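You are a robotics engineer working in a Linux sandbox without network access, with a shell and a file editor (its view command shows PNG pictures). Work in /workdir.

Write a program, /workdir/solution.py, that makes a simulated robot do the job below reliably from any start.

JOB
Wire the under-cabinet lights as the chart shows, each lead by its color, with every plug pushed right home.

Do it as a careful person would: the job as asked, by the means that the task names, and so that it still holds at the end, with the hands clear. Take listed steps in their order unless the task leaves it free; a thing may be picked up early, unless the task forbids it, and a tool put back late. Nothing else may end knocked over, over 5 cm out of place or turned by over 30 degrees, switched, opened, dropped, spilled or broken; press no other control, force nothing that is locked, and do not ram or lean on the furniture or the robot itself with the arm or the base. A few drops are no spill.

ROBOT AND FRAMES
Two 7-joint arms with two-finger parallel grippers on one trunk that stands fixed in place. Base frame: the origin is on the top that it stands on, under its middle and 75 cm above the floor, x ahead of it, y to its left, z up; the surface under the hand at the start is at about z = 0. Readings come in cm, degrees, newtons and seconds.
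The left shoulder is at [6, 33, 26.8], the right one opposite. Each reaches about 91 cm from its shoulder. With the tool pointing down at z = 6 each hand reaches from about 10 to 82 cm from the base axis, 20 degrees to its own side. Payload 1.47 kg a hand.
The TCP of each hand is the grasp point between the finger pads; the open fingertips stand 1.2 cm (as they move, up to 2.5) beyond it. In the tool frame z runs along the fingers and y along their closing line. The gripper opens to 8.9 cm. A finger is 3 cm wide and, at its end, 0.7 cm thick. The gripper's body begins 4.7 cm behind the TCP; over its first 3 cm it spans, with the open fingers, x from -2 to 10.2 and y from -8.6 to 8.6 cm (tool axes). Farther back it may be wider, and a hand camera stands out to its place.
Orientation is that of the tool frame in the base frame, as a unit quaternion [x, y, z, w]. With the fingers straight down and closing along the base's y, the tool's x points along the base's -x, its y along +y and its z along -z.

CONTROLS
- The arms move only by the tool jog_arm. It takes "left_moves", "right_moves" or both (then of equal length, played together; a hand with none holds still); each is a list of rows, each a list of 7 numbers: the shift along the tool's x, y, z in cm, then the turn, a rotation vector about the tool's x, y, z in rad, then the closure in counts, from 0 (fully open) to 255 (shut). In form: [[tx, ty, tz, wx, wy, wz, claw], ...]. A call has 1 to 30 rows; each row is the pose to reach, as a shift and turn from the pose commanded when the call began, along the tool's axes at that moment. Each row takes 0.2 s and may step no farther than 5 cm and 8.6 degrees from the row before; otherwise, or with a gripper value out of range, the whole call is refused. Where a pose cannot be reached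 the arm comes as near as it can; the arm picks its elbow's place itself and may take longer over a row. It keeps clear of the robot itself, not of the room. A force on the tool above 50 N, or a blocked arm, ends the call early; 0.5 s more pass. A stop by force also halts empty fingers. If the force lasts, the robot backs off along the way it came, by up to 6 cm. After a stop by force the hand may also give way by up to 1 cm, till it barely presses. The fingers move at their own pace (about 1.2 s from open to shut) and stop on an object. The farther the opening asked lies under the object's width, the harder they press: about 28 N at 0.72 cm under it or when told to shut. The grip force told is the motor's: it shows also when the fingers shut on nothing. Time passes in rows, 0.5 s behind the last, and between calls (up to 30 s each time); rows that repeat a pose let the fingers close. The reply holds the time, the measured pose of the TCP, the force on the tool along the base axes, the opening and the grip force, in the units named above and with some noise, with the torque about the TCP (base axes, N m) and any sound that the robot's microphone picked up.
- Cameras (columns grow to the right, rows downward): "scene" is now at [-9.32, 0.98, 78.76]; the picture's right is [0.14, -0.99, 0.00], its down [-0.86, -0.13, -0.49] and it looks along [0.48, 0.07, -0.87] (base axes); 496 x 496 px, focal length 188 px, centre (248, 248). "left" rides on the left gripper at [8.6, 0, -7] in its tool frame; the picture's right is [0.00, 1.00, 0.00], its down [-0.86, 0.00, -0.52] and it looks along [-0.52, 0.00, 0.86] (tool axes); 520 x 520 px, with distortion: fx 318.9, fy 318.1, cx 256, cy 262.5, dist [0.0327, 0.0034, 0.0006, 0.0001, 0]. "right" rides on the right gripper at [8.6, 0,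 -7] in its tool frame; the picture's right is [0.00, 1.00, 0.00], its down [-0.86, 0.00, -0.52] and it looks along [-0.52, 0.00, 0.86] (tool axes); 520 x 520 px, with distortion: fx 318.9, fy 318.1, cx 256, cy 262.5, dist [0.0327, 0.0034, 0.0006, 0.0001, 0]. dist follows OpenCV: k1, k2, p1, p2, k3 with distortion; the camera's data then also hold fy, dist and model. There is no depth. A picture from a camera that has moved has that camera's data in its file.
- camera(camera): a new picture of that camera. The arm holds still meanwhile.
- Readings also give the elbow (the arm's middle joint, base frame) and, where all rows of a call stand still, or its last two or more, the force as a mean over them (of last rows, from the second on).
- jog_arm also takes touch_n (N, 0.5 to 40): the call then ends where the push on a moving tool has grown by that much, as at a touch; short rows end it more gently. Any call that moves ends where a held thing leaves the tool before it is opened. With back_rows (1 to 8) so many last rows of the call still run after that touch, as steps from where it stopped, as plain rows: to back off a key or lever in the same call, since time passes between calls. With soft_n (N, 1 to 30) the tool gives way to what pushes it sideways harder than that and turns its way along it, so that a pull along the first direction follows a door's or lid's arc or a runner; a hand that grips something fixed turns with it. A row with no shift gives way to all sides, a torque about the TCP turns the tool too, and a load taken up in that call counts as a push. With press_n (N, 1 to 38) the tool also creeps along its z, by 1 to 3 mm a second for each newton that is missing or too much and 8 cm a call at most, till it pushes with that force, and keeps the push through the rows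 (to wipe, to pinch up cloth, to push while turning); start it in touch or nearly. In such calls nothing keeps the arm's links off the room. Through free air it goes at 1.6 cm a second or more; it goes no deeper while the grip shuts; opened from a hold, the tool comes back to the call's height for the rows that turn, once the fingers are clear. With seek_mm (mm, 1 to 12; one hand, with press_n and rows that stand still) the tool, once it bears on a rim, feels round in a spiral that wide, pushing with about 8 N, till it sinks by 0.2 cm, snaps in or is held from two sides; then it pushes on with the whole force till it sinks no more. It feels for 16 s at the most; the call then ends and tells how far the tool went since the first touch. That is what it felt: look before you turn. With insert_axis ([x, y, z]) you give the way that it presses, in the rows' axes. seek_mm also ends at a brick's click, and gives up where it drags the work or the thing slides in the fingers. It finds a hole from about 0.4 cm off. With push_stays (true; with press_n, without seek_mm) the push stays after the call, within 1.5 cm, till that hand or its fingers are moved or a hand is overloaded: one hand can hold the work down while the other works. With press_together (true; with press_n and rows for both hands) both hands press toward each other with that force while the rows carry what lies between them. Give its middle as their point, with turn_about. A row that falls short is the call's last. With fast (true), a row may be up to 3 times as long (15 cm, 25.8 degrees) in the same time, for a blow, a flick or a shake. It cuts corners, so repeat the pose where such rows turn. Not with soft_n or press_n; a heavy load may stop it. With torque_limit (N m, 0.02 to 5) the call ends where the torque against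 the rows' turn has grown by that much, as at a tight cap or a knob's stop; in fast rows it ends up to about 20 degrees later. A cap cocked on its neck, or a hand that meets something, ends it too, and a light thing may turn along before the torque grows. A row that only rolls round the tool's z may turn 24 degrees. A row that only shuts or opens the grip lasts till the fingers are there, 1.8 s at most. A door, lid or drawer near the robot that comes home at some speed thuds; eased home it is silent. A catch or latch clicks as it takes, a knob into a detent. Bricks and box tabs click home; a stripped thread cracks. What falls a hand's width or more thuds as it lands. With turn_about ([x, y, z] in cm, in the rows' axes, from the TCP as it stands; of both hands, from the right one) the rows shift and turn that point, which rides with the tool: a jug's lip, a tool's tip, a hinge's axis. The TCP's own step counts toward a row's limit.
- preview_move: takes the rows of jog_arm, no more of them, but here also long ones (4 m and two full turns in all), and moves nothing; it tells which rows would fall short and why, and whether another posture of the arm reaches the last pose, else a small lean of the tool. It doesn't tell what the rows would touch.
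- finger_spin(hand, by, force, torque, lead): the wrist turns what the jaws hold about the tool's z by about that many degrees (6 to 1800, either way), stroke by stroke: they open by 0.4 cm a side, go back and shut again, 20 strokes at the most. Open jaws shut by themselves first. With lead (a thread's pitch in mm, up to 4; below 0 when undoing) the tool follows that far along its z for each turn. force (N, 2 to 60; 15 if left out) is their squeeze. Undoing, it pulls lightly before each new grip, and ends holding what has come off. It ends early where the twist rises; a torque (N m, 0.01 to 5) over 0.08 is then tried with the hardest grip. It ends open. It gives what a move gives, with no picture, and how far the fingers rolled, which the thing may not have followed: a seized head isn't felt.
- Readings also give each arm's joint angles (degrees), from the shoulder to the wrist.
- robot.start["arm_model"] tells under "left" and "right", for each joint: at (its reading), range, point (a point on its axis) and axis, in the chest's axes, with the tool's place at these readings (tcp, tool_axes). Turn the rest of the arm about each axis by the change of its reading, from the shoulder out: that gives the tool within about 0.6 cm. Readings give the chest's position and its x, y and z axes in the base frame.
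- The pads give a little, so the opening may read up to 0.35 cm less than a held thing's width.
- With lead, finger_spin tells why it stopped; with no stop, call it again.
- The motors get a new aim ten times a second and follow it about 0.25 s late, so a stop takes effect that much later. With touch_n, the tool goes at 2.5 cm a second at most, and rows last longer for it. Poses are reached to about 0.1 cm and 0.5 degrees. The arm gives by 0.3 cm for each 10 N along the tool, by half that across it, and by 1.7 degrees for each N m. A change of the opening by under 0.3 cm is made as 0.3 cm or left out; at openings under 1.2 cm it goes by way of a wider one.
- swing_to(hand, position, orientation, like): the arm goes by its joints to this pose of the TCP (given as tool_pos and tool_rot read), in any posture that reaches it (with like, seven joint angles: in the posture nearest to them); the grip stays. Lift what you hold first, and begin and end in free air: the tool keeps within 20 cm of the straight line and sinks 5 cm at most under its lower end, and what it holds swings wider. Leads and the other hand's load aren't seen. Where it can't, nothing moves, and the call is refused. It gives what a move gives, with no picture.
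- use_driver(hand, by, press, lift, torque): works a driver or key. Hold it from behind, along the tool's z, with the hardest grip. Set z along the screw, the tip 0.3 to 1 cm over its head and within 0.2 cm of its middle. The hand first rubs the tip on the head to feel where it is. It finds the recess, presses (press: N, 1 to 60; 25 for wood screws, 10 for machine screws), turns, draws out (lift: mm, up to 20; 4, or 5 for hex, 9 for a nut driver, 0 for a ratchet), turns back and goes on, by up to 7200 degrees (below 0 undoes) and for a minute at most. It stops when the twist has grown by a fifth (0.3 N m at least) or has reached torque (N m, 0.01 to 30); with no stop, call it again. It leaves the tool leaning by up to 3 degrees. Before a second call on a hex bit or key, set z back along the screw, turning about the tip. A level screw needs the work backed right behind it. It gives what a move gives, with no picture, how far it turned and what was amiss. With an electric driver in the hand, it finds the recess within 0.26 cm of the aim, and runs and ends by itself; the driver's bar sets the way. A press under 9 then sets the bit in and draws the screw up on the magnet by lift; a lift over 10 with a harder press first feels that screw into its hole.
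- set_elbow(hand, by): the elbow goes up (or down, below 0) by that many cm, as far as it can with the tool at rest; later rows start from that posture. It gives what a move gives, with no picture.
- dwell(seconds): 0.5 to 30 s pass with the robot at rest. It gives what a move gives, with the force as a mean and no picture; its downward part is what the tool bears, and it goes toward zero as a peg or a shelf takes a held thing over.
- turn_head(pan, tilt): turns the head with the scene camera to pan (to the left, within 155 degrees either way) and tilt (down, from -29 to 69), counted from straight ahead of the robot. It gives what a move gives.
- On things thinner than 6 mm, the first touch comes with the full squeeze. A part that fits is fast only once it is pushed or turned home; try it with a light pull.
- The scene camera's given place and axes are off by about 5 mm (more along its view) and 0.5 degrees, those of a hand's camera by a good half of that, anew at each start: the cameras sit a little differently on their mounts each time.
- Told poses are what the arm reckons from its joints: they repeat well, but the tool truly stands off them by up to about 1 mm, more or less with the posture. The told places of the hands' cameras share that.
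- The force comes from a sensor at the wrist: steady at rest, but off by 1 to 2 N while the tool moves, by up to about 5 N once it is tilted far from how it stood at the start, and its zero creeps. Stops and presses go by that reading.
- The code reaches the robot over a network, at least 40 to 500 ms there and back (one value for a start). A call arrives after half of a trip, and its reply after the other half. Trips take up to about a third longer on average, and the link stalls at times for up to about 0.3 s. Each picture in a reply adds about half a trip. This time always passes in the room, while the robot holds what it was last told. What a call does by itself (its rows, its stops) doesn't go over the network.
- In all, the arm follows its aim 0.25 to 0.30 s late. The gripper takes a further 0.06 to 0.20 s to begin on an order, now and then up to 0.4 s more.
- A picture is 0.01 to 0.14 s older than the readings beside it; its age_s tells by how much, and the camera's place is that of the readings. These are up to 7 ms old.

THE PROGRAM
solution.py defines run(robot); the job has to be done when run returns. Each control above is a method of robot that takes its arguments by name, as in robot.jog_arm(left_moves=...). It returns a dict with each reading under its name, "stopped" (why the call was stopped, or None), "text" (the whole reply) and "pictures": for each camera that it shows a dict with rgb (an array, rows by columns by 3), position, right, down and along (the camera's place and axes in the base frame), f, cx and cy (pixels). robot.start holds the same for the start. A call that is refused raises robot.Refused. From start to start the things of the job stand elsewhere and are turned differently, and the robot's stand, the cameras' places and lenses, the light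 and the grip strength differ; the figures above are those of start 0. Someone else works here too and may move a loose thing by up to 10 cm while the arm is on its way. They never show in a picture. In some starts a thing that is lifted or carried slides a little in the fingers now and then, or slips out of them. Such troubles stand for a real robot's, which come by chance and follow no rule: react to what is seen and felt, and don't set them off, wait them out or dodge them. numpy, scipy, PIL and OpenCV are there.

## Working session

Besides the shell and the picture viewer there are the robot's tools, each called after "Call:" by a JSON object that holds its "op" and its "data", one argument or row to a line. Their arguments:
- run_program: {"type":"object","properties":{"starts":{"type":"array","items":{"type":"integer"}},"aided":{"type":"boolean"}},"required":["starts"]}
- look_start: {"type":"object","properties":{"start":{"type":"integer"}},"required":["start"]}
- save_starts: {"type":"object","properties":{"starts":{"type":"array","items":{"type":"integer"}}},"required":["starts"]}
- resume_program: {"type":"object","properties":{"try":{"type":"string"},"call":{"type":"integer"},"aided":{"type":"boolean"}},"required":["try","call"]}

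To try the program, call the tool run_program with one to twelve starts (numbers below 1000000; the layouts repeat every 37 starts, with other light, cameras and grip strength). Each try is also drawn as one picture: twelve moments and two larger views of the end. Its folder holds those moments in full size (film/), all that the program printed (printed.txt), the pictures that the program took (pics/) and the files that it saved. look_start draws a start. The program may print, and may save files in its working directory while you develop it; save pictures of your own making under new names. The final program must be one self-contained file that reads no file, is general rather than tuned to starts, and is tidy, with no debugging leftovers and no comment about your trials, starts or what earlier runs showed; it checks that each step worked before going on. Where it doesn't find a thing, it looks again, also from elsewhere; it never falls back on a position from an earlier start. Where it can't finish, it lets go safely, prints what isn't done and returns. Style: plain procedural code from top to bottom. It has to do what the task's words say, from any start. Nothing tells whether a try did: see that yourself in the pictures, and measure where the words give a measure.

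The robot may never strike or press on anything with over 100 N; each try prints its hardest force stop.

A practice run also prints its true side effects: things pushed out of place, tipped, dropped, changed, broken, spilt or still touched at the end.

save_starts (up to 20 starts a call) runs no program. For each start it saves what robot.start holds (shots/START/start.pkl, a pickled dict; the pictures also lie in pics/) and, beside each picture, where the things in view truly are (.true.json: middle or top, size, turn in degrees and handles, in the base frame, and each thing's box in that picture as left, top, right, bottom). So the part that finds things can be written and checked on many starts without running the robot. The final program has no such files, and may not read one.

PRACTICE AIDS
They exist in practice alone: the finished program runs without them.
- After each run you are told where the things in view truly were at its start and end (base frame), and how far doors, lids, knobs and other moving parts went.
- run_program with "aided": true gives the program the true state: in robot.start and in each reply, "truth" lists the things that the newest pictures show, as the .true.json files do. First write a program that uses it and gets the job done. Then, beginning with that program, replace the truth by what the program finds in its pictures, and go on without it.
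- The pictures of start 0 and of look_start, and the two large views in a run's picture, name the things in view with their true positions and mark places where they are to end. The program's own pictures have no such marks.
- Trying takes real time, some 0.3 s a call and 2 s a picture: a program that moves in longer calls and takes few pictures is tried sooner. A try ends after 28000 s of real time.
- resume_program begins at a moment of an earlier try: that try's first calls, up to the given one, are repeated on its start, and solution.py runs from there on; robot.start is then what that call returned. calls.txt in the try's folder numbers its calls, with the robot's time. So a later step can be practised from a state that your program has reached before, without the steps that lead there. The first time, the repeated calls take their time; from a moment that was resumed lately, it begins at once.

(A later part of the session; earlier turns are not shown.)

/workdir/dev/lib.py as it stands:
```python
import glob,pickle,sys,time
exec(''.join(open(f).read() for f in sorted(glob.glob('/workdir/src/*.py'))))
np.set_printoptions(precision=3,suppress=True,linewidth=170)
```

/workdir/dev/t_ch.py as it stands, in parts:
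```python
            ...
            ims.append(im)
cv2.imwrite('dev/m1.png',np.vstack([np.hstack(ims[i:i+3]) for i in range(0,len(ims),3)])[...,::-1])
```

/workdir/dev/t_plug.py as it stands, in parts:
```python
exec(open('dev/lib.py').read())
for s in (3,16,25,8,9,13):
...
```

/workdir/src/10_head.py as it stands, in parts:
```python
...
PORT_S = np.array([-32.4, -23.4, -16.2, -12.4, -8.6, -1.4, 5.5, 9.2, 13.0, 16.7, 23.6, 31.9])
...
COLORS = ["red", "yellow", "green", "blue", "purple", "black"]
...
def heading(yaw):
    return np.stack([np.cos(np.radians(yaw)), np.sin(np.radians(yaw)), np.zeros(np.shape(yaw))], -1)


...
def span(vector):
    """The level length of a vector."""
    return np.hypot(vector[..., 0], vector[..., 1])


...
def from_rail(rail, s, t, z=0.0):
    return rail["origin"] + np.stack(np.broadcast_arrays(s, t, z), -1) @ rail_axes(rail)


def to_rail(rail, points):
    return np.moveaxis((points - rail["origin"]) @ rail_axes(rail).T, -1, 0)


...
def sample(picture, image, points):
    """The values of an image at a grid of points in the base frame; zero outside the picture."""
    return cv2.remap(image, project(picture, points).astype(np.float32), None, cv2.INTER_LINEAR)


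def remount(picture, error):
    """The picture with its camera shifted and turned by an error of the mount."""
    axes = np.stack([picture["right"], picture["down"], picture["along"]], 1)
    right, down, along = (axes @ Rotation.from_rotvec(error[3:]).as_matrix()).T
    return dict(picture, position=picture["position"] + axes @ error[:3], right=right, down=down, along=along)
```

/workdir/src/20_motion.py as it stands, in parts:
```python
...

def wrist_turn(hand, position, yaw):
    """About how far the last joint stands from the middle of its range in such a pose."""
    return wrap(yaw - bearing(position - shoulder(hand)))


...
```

```bash
cd /workdir; cat > dev/sl.sh <<'E'
#!/bin/bash
# short log: one line per step
grep -v '^      #' $1/log.txt | grep -v '^RAIL' | awk '/^STEP/{printf "\n%s",$0; next} /^SURVEY/{if ($7) printf " [MISSING pic %s]",$2; next} {printf " |%s",$0}' | sed 's/  */ /g; s/STEP //; s/closer: //; s/, /,/g; s/ cost [-0-9.]*//; s/score //; s/take: True/T/; s/pushed: True/OK/; s/ tilt 90//g; s/ yaw [-0-9.]*//'; echo
E
chmod +x dev/sl.sh; dev/sl.sh runs/010_start0;  dev/sl.sh runs/010_start13; dev/sl.sh runs/010_start25
```

```text
35 64 blue ends left [39.2,33.8] 0 -> [32.0,39.0] pic 14 | h 2.62 0.95 err [-0.18,0.06,0.0] | T 2.76 4.48 
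52 97 purple ends left [40.6,18.2] 0 -> [29.0,14.0] pic 17 | h 2.62 0.94 err [-0.28,0.05,0.0] | T 2.87 4.56 
68 128 blue ends right [40.6,-1.7] 0 -> [27.0,3.0] pic 20 | h 2.62 0.94 err [-0.14,-0.02,0.0] | T 2.83 1.2 
84 161 black side left [29.7,44.8] 78 -> 1 pic 23 | h 2.62 0.92 err [0.03,-0.07,0.0] | T 2.63 1.24 | held: [0.55,0.04,-1.96] z 4.4 | OK [-0.01,0.14,-0.04] 1.24 
103 207 black cord right [20.4,11.0] 64 -> [16.0,17.0] pic 27 | take: False 2.62 2.36 FAILED
114 226 black cord left [20.4,11.1] 245 -> [30.0,12.0] pic 30 | take: False 2.62 2.44 FAILED
125 247 purple side right [32.9,-24.4] -120 -> 11 pic 33 | h 2.62 0.93 err [33.34,21.46,0.0] | T 2.52 1.24 | held: [0.71,0.01,-1.95] z 4.2 | OK [0.03,0.03,0.04] 1.24 
144 287 purple side right [29.9,9.0] 90 -> 9 pic 37 | h 2.95 0.91 err [0.04,0.11,0.0] | T 2.96 1.24 | held: [0.42,0.04,-2.27] z 4.3 tilt 95 | OK [-0.05,0.27,-0.22] 1.24 
163 333 black cord right [20.4,11.0] 65 -> [16.0,17.0] pic 41 | T 2.54 0.32 
179 363 black cord right [17.0,15.0] 45 -> [30.0,11.0] pic 44 | T 2.53 0.28 
195 397 black side left [27.0,6.7] -129 -> 3 pic 47 | h 2.62 0.91 err [0.21,-0.06,0.0] | T 2.55 1.24 | held: [0.36,-0.01,-1.92] z 4.3 | OK [-0.0,0.34,0.02] 1.24 
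215 444 red side left [30.1,-7.3] -114 -> 6 pic 51 | h 2.95 0.9 err [0.11,-0.16,0.0] | T 2.95 1.24 | held: [0.32,-0.02,-2.28] z 4.3 | OK [0.04,0.37,0.03] 1.24 
234 489 red side right [30.4,32.0] 97 -> 4 pic 55 | h 2.62 0.93 err [0.0,0.15,0.0] | T 2.52 1.2 | held: [0.48,0.03,-1.88] z 4.3 | OK [-0.02,0.22,0.04] 1.2 
254 536 yellow side right [26.4,18.7] 130 -> 2 pic 59 | h 2.95 0.93 err [0.06,0.05,0.0] tilt 89 | T 2.98 1.2 | held: [0.47,0.03,-2.33] z 4.3 tilt 89 | OK [0.04,0.25,0.09] 1.2 
273 582 yellow side left [20.2,-8.6] -109 -> 0 pic 63 | h 2.62 0.93 err [0.07,-0.14,0.0] | T 2.65 1.2 | held: [0.4,-0.02,-1.97] z 4.4 | OK [-0.0,0.25,0.01] 1.2 
293 643 blue side right [32.3,-6.2] 173 -> 8 pic 67 | h 2.95 0.85 err [-0.14,0.05,-0.5] tilt 106 | T 2.92 1.2 | held: [0.38,0.01,-1.83] z 4.7 tilt 107 | pushed: False [-0.1,0.16,0.55] 1.2 FAILED
319 700 blue cord left [37.8,11.0] 270 -> [18.0,2.0] pic 71 | T 2.62 0.28 
335 736 green side left [28.7,-22.8] -69 -> 7 pic 74 | h 2.62 0.93 err [0.04,-0.17,0.0] | T 2.64 1.24 | held: [0.44,0.04,-2.0] z 4.3 | OK [0.04,0.22,-0.03] 1.24 
355 785 blue side right [30.3,-13.4] 144 -> 10 pic 78 | h 2.95 0.93 err [0.07,-0.01,0.0] | T 3.03 1.2 | held: [0.6,0.05,-2.44] z 4.4 tilt 91 | pushed: False [0.19,0.48,0.69] 0.0 FAILED

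35 67 purple ends right [38.5,-45.3] 0 -> [32.0,-57.0] pic 14 | T 2.8 1.21 
51 100 blue ends left [40.4,7.8] 0 -> [32.0,16.0] pic 17 | h 2.62 0.95 err [0.18,0.11,0.0] | T 2.8 1.15 
67 132 blue ends right [40.7,-22.5] 0 -> [24.0,-16.0] pic 20 | h 2.62 0.94 err [0.12,0.09,0.0] | T 3.1 2.76 
83 169 purple side right [30.1,-54.4] -150 -> 11 pic 23 | h 2.62 0.9 err [-0.01,-0.06,0.0] | T 2.55 1.21 | held: [-16.43,30.41,-5.57] z 0.6 | OK [0.1,0.21,-0.05] 1.21 
102 213 blue side right [36.0,17.2] -12 -> 10 pic 27 | h 2.62 0.93 err [0.03,-0.06,0.0] | T 2.64 1.24 | held: [0.32,-0.02,-2.02] z 4.3 | OK [0.05,0.4,-0.02] 1.21 
121 275 blue side left [24.5,-19.8] -74 -> 8 pic 31 | h 2.95 0.86 err [-0.12,0.07,0.0] | T 2.73 1.24 | held: [1.85,-0.07,-1.4] z 4.7 tilt 104 | pushed: False [-0.3,0.3,-1.37] 1.21 FAILED
144 337 blue side right [32.6,-26.5] 11 -> 8 pic 35 | h 2.95 0.84 err [0.04,-0.08,-0.3] tilt 107 | T 2.87 1.21 | held: [0.0,-0.01,-1.91] z 4.4 tilt 108 | pushed: False [0.26,0.37,0.58] 1.21 FAILED
167 395 yellow side right [23.9,-51.4] -139 -> 0 pic 39 | h 2.62 0.93 err [-0.07,-0.05,0.0] | T 2.62 1.24 | held: [0.6,-0.04,-1.93] z 4.3 | OK [0.02,0.0,-0.09] 1.24 
187 469 yellow side left [37.7,-11.3] -83 -> 2 pic 43 | h 2.62 0.93 err [-0.19,0.04,0.0] | T 2.51 1.24 | held: [0.72,0.0,-1.9] z 4.3 | OK [0.09,-0.01,-0.05] 1.24 
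207 511 blue side left [29.2,-27.9] -22 -> 8 pic 47 | h 2.95 0.89 err [-0.36,0.12,-0.3] tilt 107 | T 2.98 1.24 | held: [0.98,-0.04,-2.0] z 4.6 tilt 106 | pushed: False [-0.06,0.35,-1.09] 1.21 FAILED
230 564 blue side left [29.7,-27.3] -9 -> 8 pic 51 | h 2.62 0.89 err [-0.25,0.09,-0.3] tilt 107 | T 2.52 1.24 | held: [0.77,-0.01,-1.64] z 4.4 tilt 107 | pushed: False [0.1,-0.84,-0.88] 1.24 FAILED
253 628 blue side right [30.8,-27.0] 4 -> 8 pic 55 | h 2.62 0.84 err [-0.27,-0.05,-0.3] tilt 107 | T 2.54 1.24 | held: [0.65,0.03,-1.64] z 4.5 tilt 107 | pushed: False [0.31,-0.2,0.69] 1.24 FAILED
277 686 blue side right [30.2,-26.8] 4 -> 8 pic 59 | h 2.62 0.84 err [-0.32,-0.07,-0.3] tilt 107 | T 2.56 1.24 | held: [0.71,-0.01,-1.67] z 4.5 tilt 106 | pushed: False [0.14,-0.27,0.71] 1.24 FAILED
300 746 blue side right [30.6,-26.7] 7 -> [32.0,-22.0] pic 63 | h 2.62 0.83 err [0.01,-0.14,-0.3] tilt 107 | T 2.87 1.24 
317 777 blue side right [29.6,-24.4] -40 -> 8 pic 66 | h 2.62 0.89 err [-0.03,-0.03,-0.3] tilt 107 | T 2.64 1.24 | held: [0.46,0.02,-2.04] z 4.2 tilt 114 | pushed: False [0.05,0.04,0.68] 1.24 FAILED
340 839 blue side left [29.7,-27.2] -8 -> [32.0,-23.0] pic 70 | h 2.62 0.89 err [-0.27,0.18,-0.3] tilt 107 | T 2.62 1.24 
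357 868 blue side left [30.8,-24.4] -37 -> 8 pic 73 | h 2.62 0.88 err [-0.38,0.11,-0.3] tilt 107 | T 2.6 1.24 | held: [0.82,0.02,-1.68] z 4.6 tilt 106 | pushed: False [0.14,-0.37,0.77] 1.24 FAILED
380 923 blue cord right [27.5,-18.7] 39 -> [29.0,-43.0] pic 77 | T 2.87 0.0 
396 961 blue cord right [29.5,-19.4] -32 -> [30.0,-45.0] pic 80 | T 2.86 0.28 
412 998 green side right [26.5,1.8] 63 -> 5 pic 83 | h 2.95 0.93 err [-0.02,-0.16,-0.1] tilt 88 | take: False 3.62 0.0 FAILED
425 1025 red side right [28.4,9.8] 76 -> 4 pic 86 | h 2.62 0.93 err [0.05,-0.17,0.0] | T 2.9 1.24 | held: [0.53,-0.02,-2.31] z 4.4 | OK [0.05,0.15,0.07] 1.21 
444 1073 green side left [26.7,2.0] 68 -> 5 pic 90 | h 2.62 0.93 err [-0.06,0.1,0.0] | T 2.54 1.24 | held: [0.32,-0.04,-1.92] z 4.0 | OK [0.14,0.32,-0.04] 1.24 [MISSING pic 94]
463 1117 black cord right [16.2,-8.4] 451 -> [35.0,16.0] pic 94 | T 2.78 0.0 [MISSING pic 97]
479 1158 black cord left [16.3,-8.4] 271 -> [35.0,16.0] pic 97 | T 2.56 0.25 [MISSING pic 100]
495 1198 black side left [23.8,-10.6] -119 -> 3 pic 100 | h 2.62 0.92 err [-0.09,0.05,0.0] | T 2.59 1.24 | held: [0.45,0.0,-1.99] z 4.2 | OK [0.06,0.23,-0.04] 1.24 [MISSING pic 104]
514 1242 black cord left [31.7,24.0] 330 -> [31.0,17.0] pic 104 | T 2.63 0.31 [MISSING pic 107]
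530 1270 black cord left [31.8,18.2] 329 -> [36.0,27.0] pic 107 | T 2.66 0.31 [MISSING pic 110]
546 1299 black side left [31.6,30.1] 137 -> 1 pic 110 | h 2.62 0.92 err [0.1,-0.04,0.0] | T 2.69 1.24 | held: [0.24,-0.02,-2.1] z 4.3 | OK [0.03,0.34,-0.06] 1.24 [MISSING pic 114]

34 59 purple ends right [40.0,-35.8] 0 -> [32.0,-40.0] pic 14 | h 2.62 0.94 err [42.04,0.13,0.0] | T 2.73 4.47 
50 87 purple ends left [40.6,1.2] 0 -> [25.0,3.0] pic 17 | h 2.62 0.94 err [-0.03,0.24,0.0] | T 2.69 4.47 
66 119 purple side right [32.6,-38.2] -90 -> 11 pic 20 | T 2.62 1.24 | held: [-12.63,33.82,-5.66] z 0.6 | OK [0.08,0.27,-0.05] 1.24 
86 161 purple side right [25.8,-2.4] 103 -> 9 pic 24 | h 2.95 0.94 err [0.11,-0.05,0.0] | T 2.9 1.24 | held: [0.41,-0.02,-2.34] z 4.2 | OK [0.09,0.36,0.02] 1.24 
105 206 red side left [29.3,16.8] 85 -> 4 pic 28 | h 2.62 0.93 err [-0.18,0.15,0.0] | T 2.66 1.24 | held: [0.51,-0.04,-2.02] z 4.4 | OK [0.07,0.06,-0.04] 1.24 
125 249 red cord right [26.0,-17.8] 100 -> [25.0,-13.0] pic 32 | T 2.51 0.32 
141 278 red side right [26.4,-17.5] -79 -> 6 pic 35 | h 2.62 0.93 err [-0.04,0.07,0.0] | T 2.52 1.2 | held: [0.51,0.03,-1.91] z 4.2 | OK [0.04,0.14,0.0] 1.2 
160 318 black side right [25.1,30.0] 80 -> 1 pic 39 | h 2.62 0.93 err [0.25,-0.0,0.0] | T 2.62 1.24 | held: [0.12,-0.01,-1.96] z 4.3 tilt 91 | OK [0.04,0.33,-0.03] 1.2 
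179 364 black side left [22.8,-9.1] -85 -> 3 pic 43 | h 2.95 0.9 err [-0.06,-0.16,0.0] | T 3.17 1.11 | held: [0.34,-0.03,-2.62] z 4.4 | pushed: False [0.0,-0.57,0.1] 0.0 FAILED
199 411 yellow side right [24.2,17.2] 92 -> 2 pic 47 | h 2.62 0.93 err [0.07,-0.04,0.0] | T 2.78 1.24 | held: [0.3,0.03,-2.16] z 4.4 tilt 89 | OK [0.08,0.26,0.05] 1.24 
218 453 black cord right [24.8,7.0] 313 -> [24.0,28.0] pic 51 | T 2.61 0.27 
234 488 yellow side left [21.6,-11.5] -99 -> 0 pic 54 | h 2.62 0.93 err [-0.21,-0.15,0.0] | T 2.53 1.2 | held: [0.63,-0.02,-1.98] z 4.0 | OK [0.02,-0.09,0.01] 1.2 
254 541 black side left [30.8,12.0] -45 -> 3 pic 58 | h 2.95 0.92 err [-0.11,-0.09,0.0] | T 3.05 1.2 | held: [0.53,-0.09,-2.41] z 4.3 tilt 89 | OK [0.07,0.11,0.06] 1.15 
273 580 green side right [38.3,-44.1] -90 -> 7 pic 62 | h 2.62 0.93 err [-0.12,0.18,0.0] | T 2.6 1.24 | held: [0.49,0.0,-1.98] z 4.1 | OK [0.06,0.29,0.01] 1.2 
292 627 green side right [33.1,-6.3] 116 -> 5 pic 66 | h 2.95 0.93 err [0.04,-0.09,0.0] | T 2.91 1.24 | held: [0.37,-0.04,-2.34] z 4.2 tilt 91 | OK [0.08,0.35,0.02] 1.24 
311 666 blue side right [34.8,-14.3] -85 -> 8 pic 70 | h 2.95 0.94 err [-0.15,0.1,0.0] | T 2.96 1.24 | held: [0.66,-0.04,-2.3] z 4.3 | pushed: False [0.94,0.13,0.67] 0.0 FAILED
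332 715 blue cord right [31.5,-4.9] 79 -> [22.0,10.0] pic 74 | T 2.62 0.27 [MISSING pic 77]
348 747 blue side right [35.7,23.9] 75 -> 10 pic 77 | h 2.95 0.93 err [0.18,-0.06,0.0] | T 2.88 1.24 [MISSING pic 80]
364 787 blue side right [35.5,-7.5] -19 -> 8 pic 80 | h 2.95 0.8 err [0.02,0.34,0.0] | T 2.92 1.24 | held: [0.54,-0.05,-2.31] z 4.4 | pushed: False [-0.05,0.07,0.32] 1.24 FAILED
387 839 blue side right [30.3,-16.3] -24 -> 10 pic 84 | h 2.95 0.93 err [0.03,0.19,0.0] tilt 91 | T 2.94 1.2 | held: [0.35,0.0,-2.31] z 4.3 | OK [0.09,0.41,0.02] 1.2 
406 880 blue cord left [34.3,-5.9] 287 -> [28.0,-22.0] pic 88 | take: False 2.62 2.48 FAILED
417 897 blue cord right [34.5,-6.1] 464 -> [28.0,-22.0] pic 91 | take: False 2.62 2.44 FAILED
428 917 blue cord left [34.6,-6.2] 286 -> [28.0,-22.0] pic 94 | take: False 2.62 2.39 FAILED
439 935 blue cord right [35.0,-6.3] 460 -> [30.0,-40.0] pic 97 | T 2.69 0.23 
```

```bash
cd /workdir && cat >> dev/lib.py <<'E'
import json
def load_pic(run,i,mount=None):
    fs=[f for f in sorted(glob.glob(run+'/pics/*.png'),key=lambda f:int(f.split('/')[-1].split('_')[0])) if not f.split('/')[-1].startswith('000')]
    f=fs[i-1]; d=json.load(open(f[:-4]+'.json')); hand='left' if 'left' in f else 'right'
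    p={k:(np.array(v,float) if isinstance(v,list) else v) for k,v in d.items()}; p['rgb']=cv2.imread(f)[...,::-1].copy(); p['file']=f; p['hand']=hand
    if mount: p=remount(p,mount[hand])
    return p
def mosaic(job,P,cell=.15,S=(-48,48),T=(-36,3)):
    pts=from_rail(job['rail'],*np.meshgrid(np.arange(*S,cell),np.arange(T[1],T[0],-cell)),.6); im=np.zeros(pts.shape[:2]+(3,),np.uint8); near=np.full(pts.shape[:2],1e9)
    for p in P:
        v=sample(p,p['rgb'],pts).astype(float); d=span(pts-p['position']); ok=(v.sum(2)>0)&(d<near); w=np.median(v[v.sum(2)>0],0)
        im[ok]=np.clip(v/w*175,0,255)[ok]; near[ok]=d[ok]
    def px(q):
        s,t,_=to_rail(job['rail'],q); return int((s-S[0])/cell),int((T[1]-t)/cell)
    return im,px
E
cat > dev/seq.py <<'E'
exec(open('dev/lib.py').read())
run=sys.argv[1]; S=pickle.load(open(run+'/states.pkl','rb')); a,b=(int(x) for x in sys.argv[2:4]) if len(sys.argv)>2 else (0,999)
ims=[]
for k,e in enumerate(S):
    if e[0]!='survey' or not a<=e[1]<=b: continue
    job=e[2]; n=job.get('n_survey',2); im,px=mosaic(job,[load_pic(run,e[1]-i,job['mount']) for i in range(n)])
    for p in e[3]: cv2.circle(im,px(p['position']+3*heading(p['yaw'])),2,(255,255,255),-1)
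    nxt=[x for x in S[k+1:k+2] if x[0]=='closer']; txt=str(e[1])
    if nxt:
        st=nxt[0][3]; g=st['place'] if 'place' in st else from_rail(job['rail'],PORT_S[st['port']],-1)
        cv2.arrowedLine(im,px(st['position']),px(g),(0,255,255),1,tipLength=.05); txt+=f" {COLORS[st['plug']['color']]} {st['kind']} {st['hand']}"
    cv2.putText(im,txt,(4,im.shape[0]-6),0,.55,(0,0,0),2); ims.append(im)
ims=ims[:21]
while len(ims)%3: ims.append(ims[0]*0)
cv2.imwrite('dev/m1.png',np.vstack([np.hstack(ims[i:i+3]) for i in range(0,len(ims),3)])[...,::-1])
E
cat runs/010_start0/pics/005_left.json; python dev/seq.py runs/010_start0
```

```text
{"position": [26.98, 2.49, 14.81], "right": [-0.2469, 0.9691, -0.0028], "down": [0.3958, 0.1035, 0.9125], "along": [0.8845, 0.2242, -0.4091], "f": 318.9, "cx": 256.0, "cy": 262.5, "fy": 318.1, "dist": [0.0327, 0.0034, 0.0006, 0.0001, 0], "model": "radial", "age_s": 0.046}
```

View /workdir/dev/m1.png

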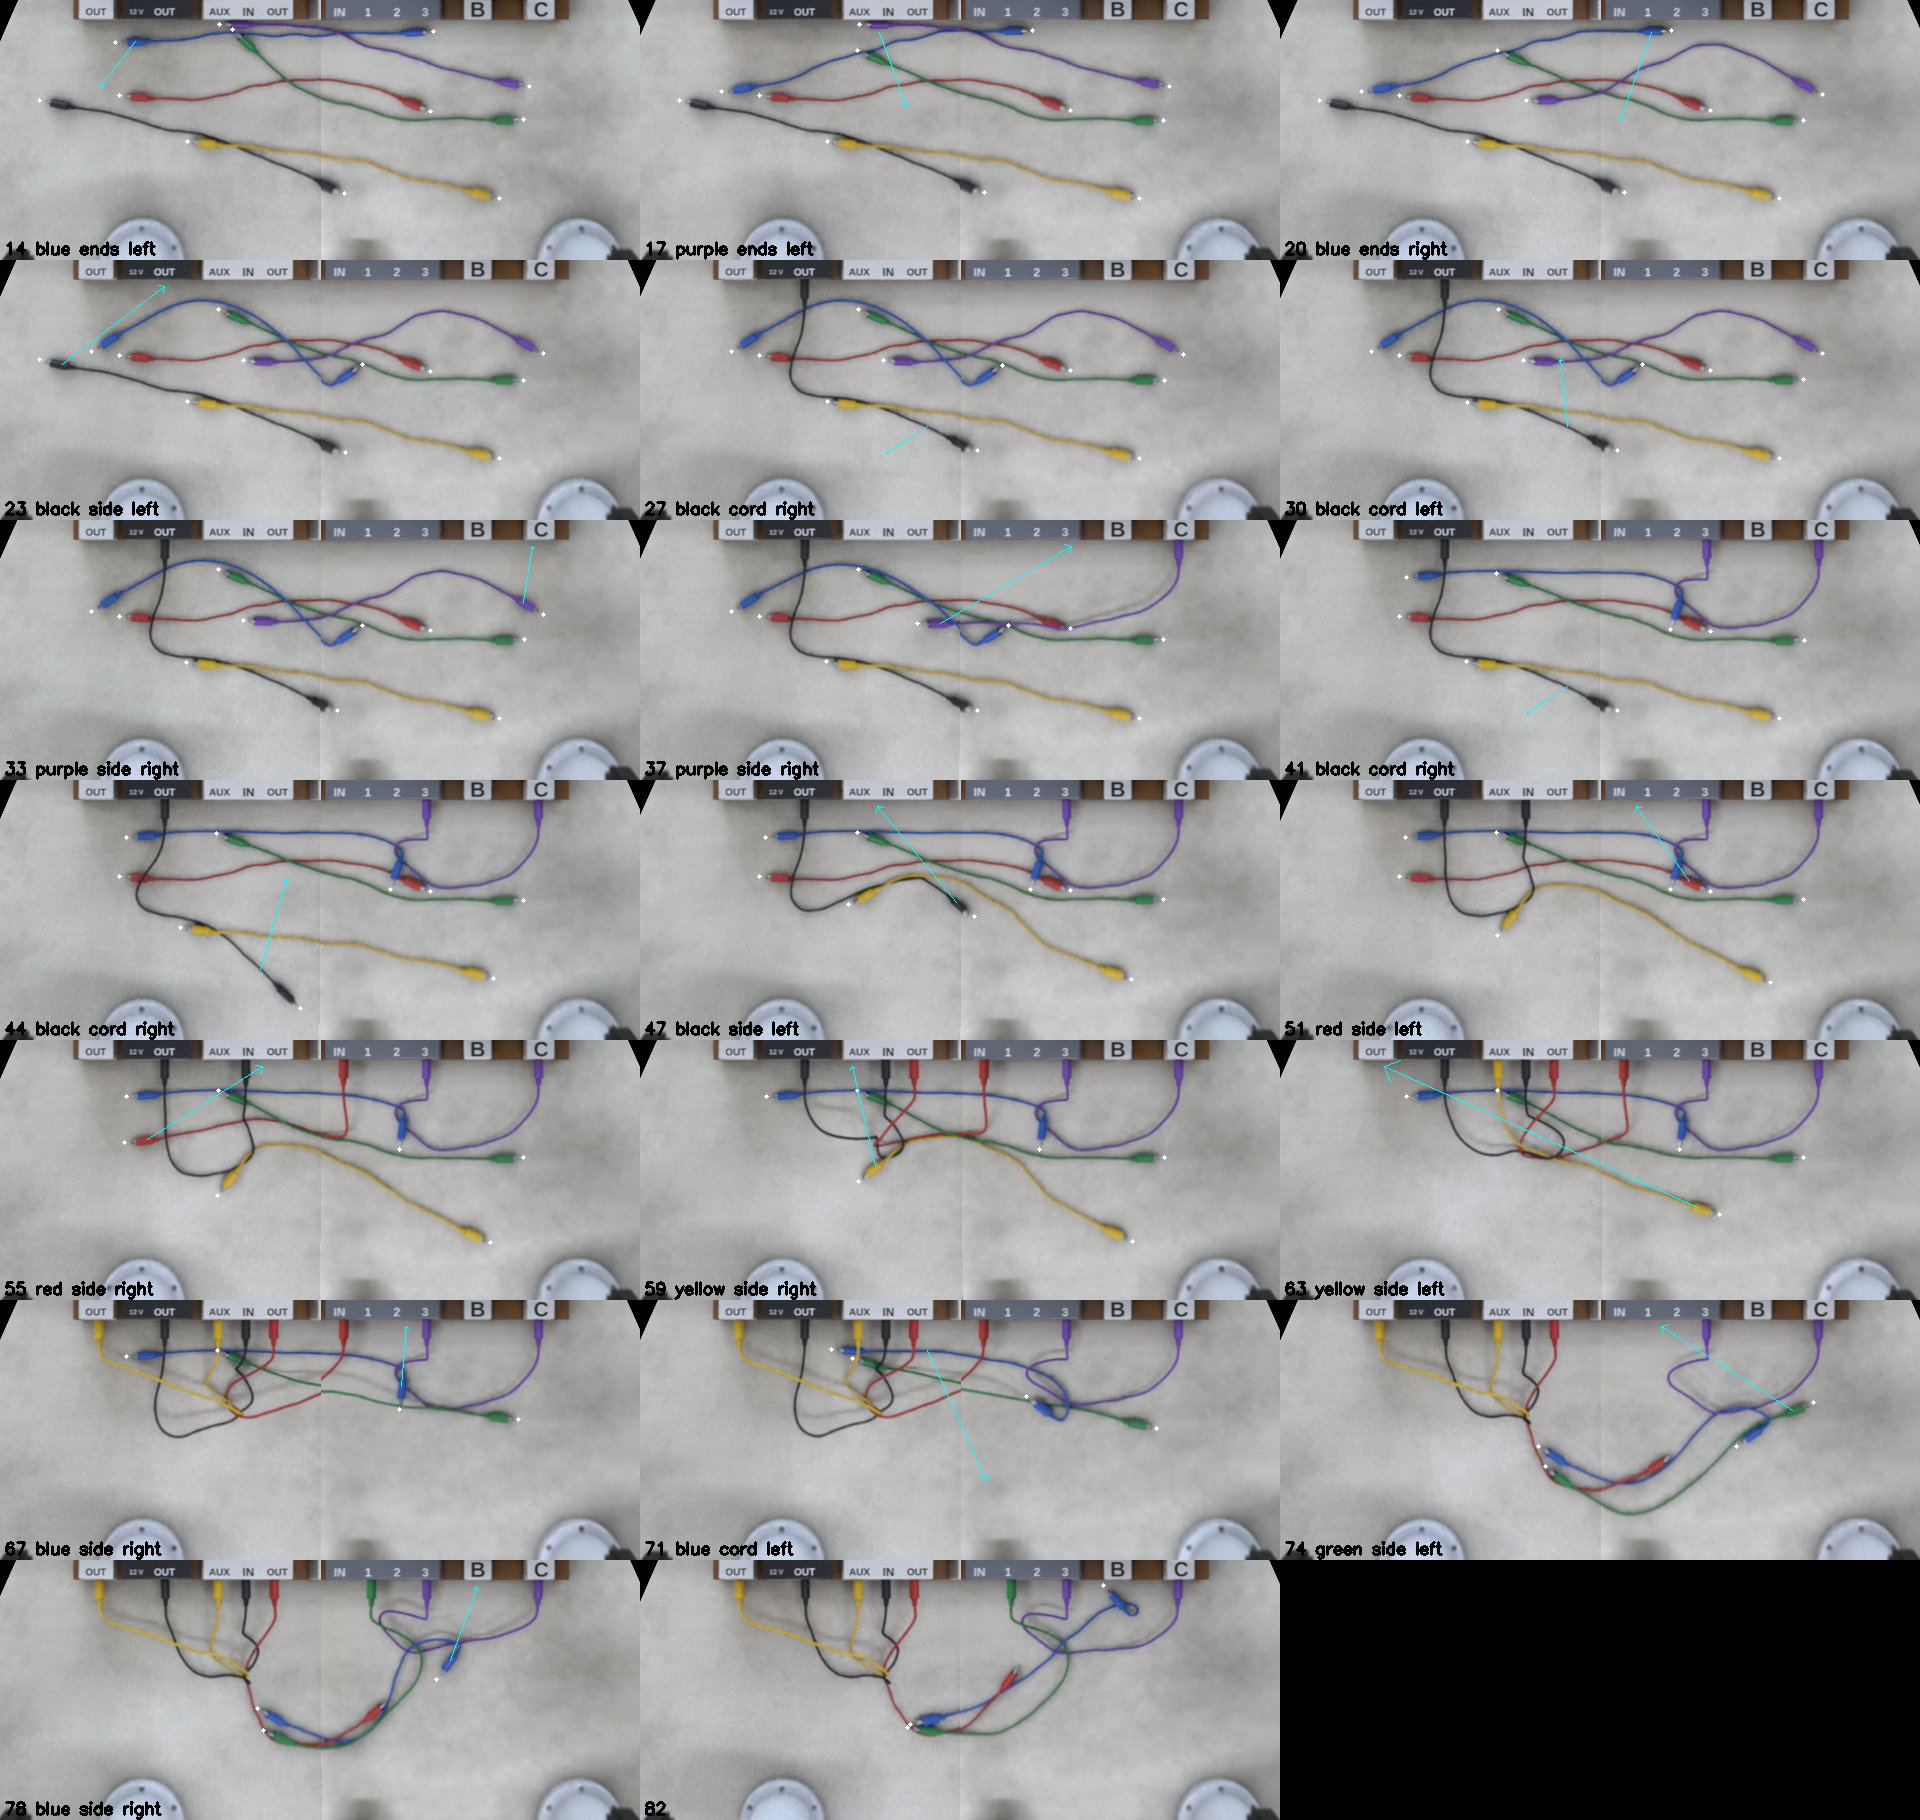

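```bash
cd /workdir && for s in 0 3 8 9 13 16 25 31; do dev/sl.sh runs/010_start$s | grep -E 'side.* -> [0-9]+ pic' | sed "s/^/$s: /"; done > dev/all.txt; echo high; grep -E 'h 2.95' dev/all.txt | grep held | sed -E 's/.*\| T ([0-9.]+ [0-9.]+).*held: (\[[^]]*\]) z [0-9.]+( tilt [0-9]+)? *\| (OK|pushed).*/\1 \3 \4/' | sort | awk '{printf "%s; ",$0}'; echo; echo failures; grep -E 'FAILED' dev/all.txt | grep -v '^13:\|^0:\|^25:' | cut -c1-230; echo nopush;  grep -v 'held\|NONE\|FAILED' dev/all.txt | cut -c1-150; grep -A22 '^STEP 311' runs/010_start25/log.txt | cut -c1-220 | tail -12; grep -A12 '^STEP 103' runs/010_start0/log.txt | cut -c1-220 | tail -7;  grep -A12 '^STEP 412' runs/010_start13/log.txt | cut -c1-220 | tail -8
```

```text
high
2.66 1.24  OK; 2.73 1.24  tilt 104 pushed; 2.86 1.23  OK; 2.87 1.21  tilt 108 pushed; 2.89 1.23  tilt 88 OK; 2.89 1.24  tilt 85 pushed; 2.9 1.23  tilt 80 pushed; 2.9 1.24  OK; 2.91 1.21  OK; 2.91 1.24  OK; 2.91 1.24  tilt 91 OK; 2.92 1.2  tilt 107 pushed; 2.92 1.21  OK; 2.92 1.24  pushed; 2.93 1.23  tilt 93 OK; 2.94 1.2  OK; 2.94 1.23  tilt 80 pushed; 2.95 1.24  OK; 2.95 1.24  OK; 2.96 1.24  pushed; 2.96 1.24  tilt 95 OK; 2.98 1.2  tilt 89 OK; 2.98 1.24  tilt 106 pushed; 3.01 1.23  tilt 88 OK; 3.02 1.23  OK; 3.03 1.2  tilt 82 pushed; 3.03 1.2  tilt 91 pushed; 3.04 1.19  OK; 3.04 1.2  OK; 3.04 1.23  tilt 87 OK; 3.05 1.19  tilt 91 pushed; 3.05 1.2  tilt 89 OK; 3.12 1.23  tilt 73 pushed; 3.17 1.11  pushed; 
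failures
8: 159 352 blue side left [26.1,-26.7] -106 -> 8 pic 39 | h 2.95 0.94 err [-0.19,0.09,-0.2] tilt 83 | T 2.89 1.24 | held: [1.26,0.03,-2.16] z 4.4 tilt 85 | pushed: False [0.06,-0.77,0.16] 1.24 FAILED [MISSING pic 43]
9: 332 746 purple side left [30.5,12.8] -12 -> 9 pic 82 | h 2.95 0.9 err [0.04,-0.34,0.0] | T 3.05 1.19 | held: [0.63,0.04,-2.41] z 4.4 tilt 91 | pushed: False [0.49,0.31,0.92] 0.0 FAILED
9: 503 1140 black side left [31.8,12.6] 80 -> 3 pic 120 | h 2.95 0.9 err [-0.2,-0.23,-0.3] tilt 79 | T 2.94 1.23 | held: [0.72,-0.03,-2.09] z 4.5 tilt 80 | pushed: False [-0.03,-0.25,0.44] 1.23 FAILED
16: 155 331 purple side right [30.7,10.0] 106 -> 11 pic 38 | h 2.62 0.94 err [0.12,-0.08,0.0] | T 2.54 1.2 | held: [0.38,-0.07,-1.87] z 4.3 tilt 104 | pushed: False [0.15,-0.61,-0.58] 1.2 FAILED
31: 67 143 green side right [33.6,-40.2] -29 -> 7 pic 20 | h 2.62 0.93 err [0.07,-0.14,0.0] | T 2.61 1.2 | held: [0.36,-0.03,-1.98] z 4.3 | pushed: False [0.29,-0.18,-0.01] 1.2 FAILED
31: 129 335 green side right [34.1,-10.3] 100 -> 7 pic 32 | h 2.62 0.93 err [-0.07,-0.21,-0.2] tilt 82 | T 2.62 1.2 | held: [0.55,-0.05,-1.89] z 4.4 tilt 82 | pushed: False [0.15,-0.47,0.27] 1.2 FAILED [MISSING pic 36]
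31: 250 645 green side right [30.6,-12.2] 28 -> 7 pic 57 | h 2.95 0.92 err [-0.08,-0.12,-0.3] tilt 79 | T 2.9 1.23 | held: [0.58,-0.08,-2.02] z 4.5 tilt 80 | pushed: False [0.11,-0.44,0.45] 1.23 FAILED
31: 273 701 green side left [30.5,-12.8] 13 -> 7 pic 61 | h 2.95 0.9 err [0.09,-0.36,-0.2] tilt 82 | T 3.03 1.2 | held: [0.71,0.13,-2.29] z 4.5 tilt 82 | pushed: False [0.54,-0.53,0.48] 1.2 FAILED
31: 394 1007 black side left [35.1,13.5] 20 -> 1 pic 86 | h 2.95 0.93 err [0.18,-0.35,-0.4] tilt 73 | T 3.12 1.23 | held: [0.58,0.15,-2.16] z 4.7 tilt 73 | pushed: False [0.24,-0.31,0.56] 1.2 FAILED
31: 437 1110 blue side left [27.2,10.5] 65 -> 10 pic 94 | h 2.95 0.93 err [0.24,-0.38,0.0] | take: False 2.95 2.36 FAILED
31: 462 1162 blue side left [25.8,11.9] 76 -> 10 pic 100 | h 2.95 0.93 err [0.11,-0.44,0.0] | take: False 2.95 2.39 FAILED
31: 473 1185 blue side left [25.8,11.9] 76 -> 10 pic 103 | h 2.95 0.93 err [0.13,-0.45,0.0] | take: False 2.95 2.39 FAILED
nopush
3: 67 128 purple side right [36.6,-32.5] -117 -> 11 pic 20 | T 2.6 1.21 | OK [-0.03,0.04,0.03] 1.21 
3: 86 170 purple side right [27.4,-3.2] 79 -> 9 pic 24 | h 2.95 0.93 err [-0.12,-0.16,0.0] | T 2.93 1.24 | OK [-0.03,0.03,-0.05] 1.24 
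8: 352 790 yellow side left [24.1,-30.5] -101 -> 0 pic 90 | h 2.95 0.94 err [-0.2,0.08,0.0] | T 2.86 1.21 
25: 348 747 blue side right [35.7,23.9] 75 -> 10 pic 77 | h 2.95 0.93 err [0.18,-0.06,0.0] | T 2.88 1.24 [MISSING pic 80]
31: 90 222 purple side left [28.5,-29.5] -65 -> 9 pic 24 | T 2.81 1.23 | OK [0.3,0.03,0.0] 1.23 
31: 110 273 purple side right [32.4,11.3] 92 -> 11 pic 28 | T 2.56 1.2 | OK [-0.04,0.13,0.01] 1.2 
31: 371 948 blue side right [26.1,17.9] 100 -> 10 pic 80 | h 2.95 0.86 err [-0.08,-0.15,0.0] | T 2.9 1.23 
31: 448 1132 blue side right [26.8,10.6] 63 -> 10 pic 97 | h 2.95 0.93 err [-0.02,-0.11,0.0] | T 2.95 1.23 
      # 320 687.0 jog_a r [38.35, -16.85, 11.54] F [0.6, 0.5, 0.0] w 1.24 J [32, -10, -5, 149, -2, 42, 28] {'touch_n': 12}  
      # 321 689.6 jog_a r [38.34, -16.86, 6.6] F [0.7, 0.4, 0.2] w 1.24 J [32, -3, -5, 151, -1, 32, 27] {'touch_n': 8}  
      # 322 picture 72 right
  held: [0.66, -0.04, -2.3] z 4.3 tilt 90 yaw -91.0
      # 323 691.8 jog_a r [39.58, -16.9, 6.57] F [0.2, 0.0, 0.7] w 1.24 J [31, -1, -6, 149, 0, 32, 26] {'touch_n': 5} stopped in row 7 (right hand): the force on the tool changed by as much as was asked; the commanded po
      # 324 701.6 jog_a r [40.71, -17.78, 7.28] F [0.2, 0.0, -0.3] w 0.0 J [30, -1, -6, 147, 0, 33, 24] {'press_n': 22} stopped in row 10 (right hand): the held thing left the tool; the commanded pose is now the measured
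  pushed: False [0.94, 0.13, 0.67] 0.0 FAILED
      # 325 703.5 jog_a r [38.36, -16.85, 6.62] F [0.4, 0.3, 0.4] w 0.0 J [31, -3, -4, 151, 0, 32, 27]   
      # 326 704.5 jog_a r [38.34, -16.81, 11.48] F [0.4, 0.3, 0.3] w 0.0 J [31, -10, -4, 149, -1, 41, 28]   
      # 327 708.4 jog_a r [30.03, -16.81, 11.51] F [0.5, 0.3, 0.3] w 0.0 J [33, -26, 1, 162, 1, 44, 34] {'touch_n': 12}  
      # 328 710.0 jog_a r [30.04, -16.81, 11.5] F [0.4, 0.3, 0.4] w 2.39 J [33, -26, 1, 162, 1, 44, 34]   
      # 329 711.6 jog_a r [29.99, -16.86, 29.96] F [0.4, 0.6, 0.4] w 8.88 J [33, -38, 0, 138, 0, 80, 34]   
      # 109 220.1 jog_a r [20.35, 11.06, 2.83] F [0.1, -0.5, 0.9] w 2.36 J [57, 20, 14, 130, -10, 31, 15] {'touch_n': 3.5} stopped in row 7 (right hand): the force on the tool changed by as much as was asked; the command
  take: False 2.62 2.36 FAILED
      # 110 221.3 jog_a r [20.32, 11.03, 11.5] F [0.5, -0.3, -0.1] w 2.36 J [55, 8, 18, 128, -4, 44, 11]   
      # 111 223.0 jog_a r [20.32, 10.98, 29.98] F [0.4, 0.0, -0.4] w 8.84 J [53, -3, 19, 109, 0, 75, 8]   
      # 112 225.9 jog_a l [33.51, 28.04, 31.99] F [0.1, 0.3, 0.2] w 8.88 J [12, -40, -1, 136, -1, 84, 11]   
      # 112 225.9 jog_a r [33.4, -15.97, 31.95] F [0.4, -0.1, -0.3] w 8.84 J [32, -31, 0, 130, 0, 80, 32]   
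      # 113 picture 29 left
      # 416 1008.8 jog_a r [26.73, 1.64, 9.27] F [0.3, 0.4, 0.1] w 2.36 J [-35, -11, 94, 141, 18, 40, -18]   
      # 417 1011.3 jog_a r [26.69, 1.63, 4.74] F [0.2, 0.4, 0.2] w 2.36 J [-54, -18, 115, 141, 31, 35, -27] {'touch_n': 6}  
      # 418 1013.1 jog_a r [26.66, 1.62, 3.27] F [0.2, 0.5, 0.0] w 2.36 J [-58, -21, 120, 141, 35, 33, -30] {'touch_n': 3.5}  
      # 419 1015.0 jog_a r [26.84, 1.79, 3.62] F [0.4, -1.0, 9.4] w 0.0 J [-58, -20, 120, 141, 34, 33, -30]   
  take: False 3.62 0.0 FAILED
      # 420 1017.1 jog_a r [26.84, 1.78, 3.65] F [0.4, 0.2, 0.1] w 2.39 J [-57, -20, 119, 141, 34, 33, -30]   
      # 421 1018.4 jog_a r [26.72, 1.6, 11.77] F [0.2, 0.2, 0.2] w 2.39 J [-18, -13, 77, 140, 18, 44, -18]   
      # 422 1020.0 jog_a r [26.71, 1.6, 30.28] F [0.1, 0.1, -0.3] w 8.83 J [-5, -27, 53, 119, 22, 79, -24]   
```

```bash
cd /workdir && cat > dev/pp.py <<'E'
exec(open('dev/lib.py').read())
ims=[]
for a in sys.argv[2:]:
    run,ids=a.split(':'); run=glob.glob('runs/'+run)[0]
    for i in ids.split(','):
        im=load_pic(run,int(i))['rgb']; im=np.clip(im*(170/np.percentile(im,75)),0,255).astype(np.uint8)[::-1,::-1].copy(); cv2.putText(im,run[5:]+':'+i,(5,20),0,.6,(255,0,0),2); ims.append(im)
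n=int(sys.argv[1])
while len(ims)%n: ims.append(ims[0]*0)
cv2.imwrite('dev/m1.png',np.vstack([np.hstack(ims[i:i+n]) for i in range(0,len(ims),n)])[...,::-1])
E
python dev/pp.py 4 010_start25:40,44,45,71,72 010_start13:52,53 010_start0:21
```

```text
(no output)
```

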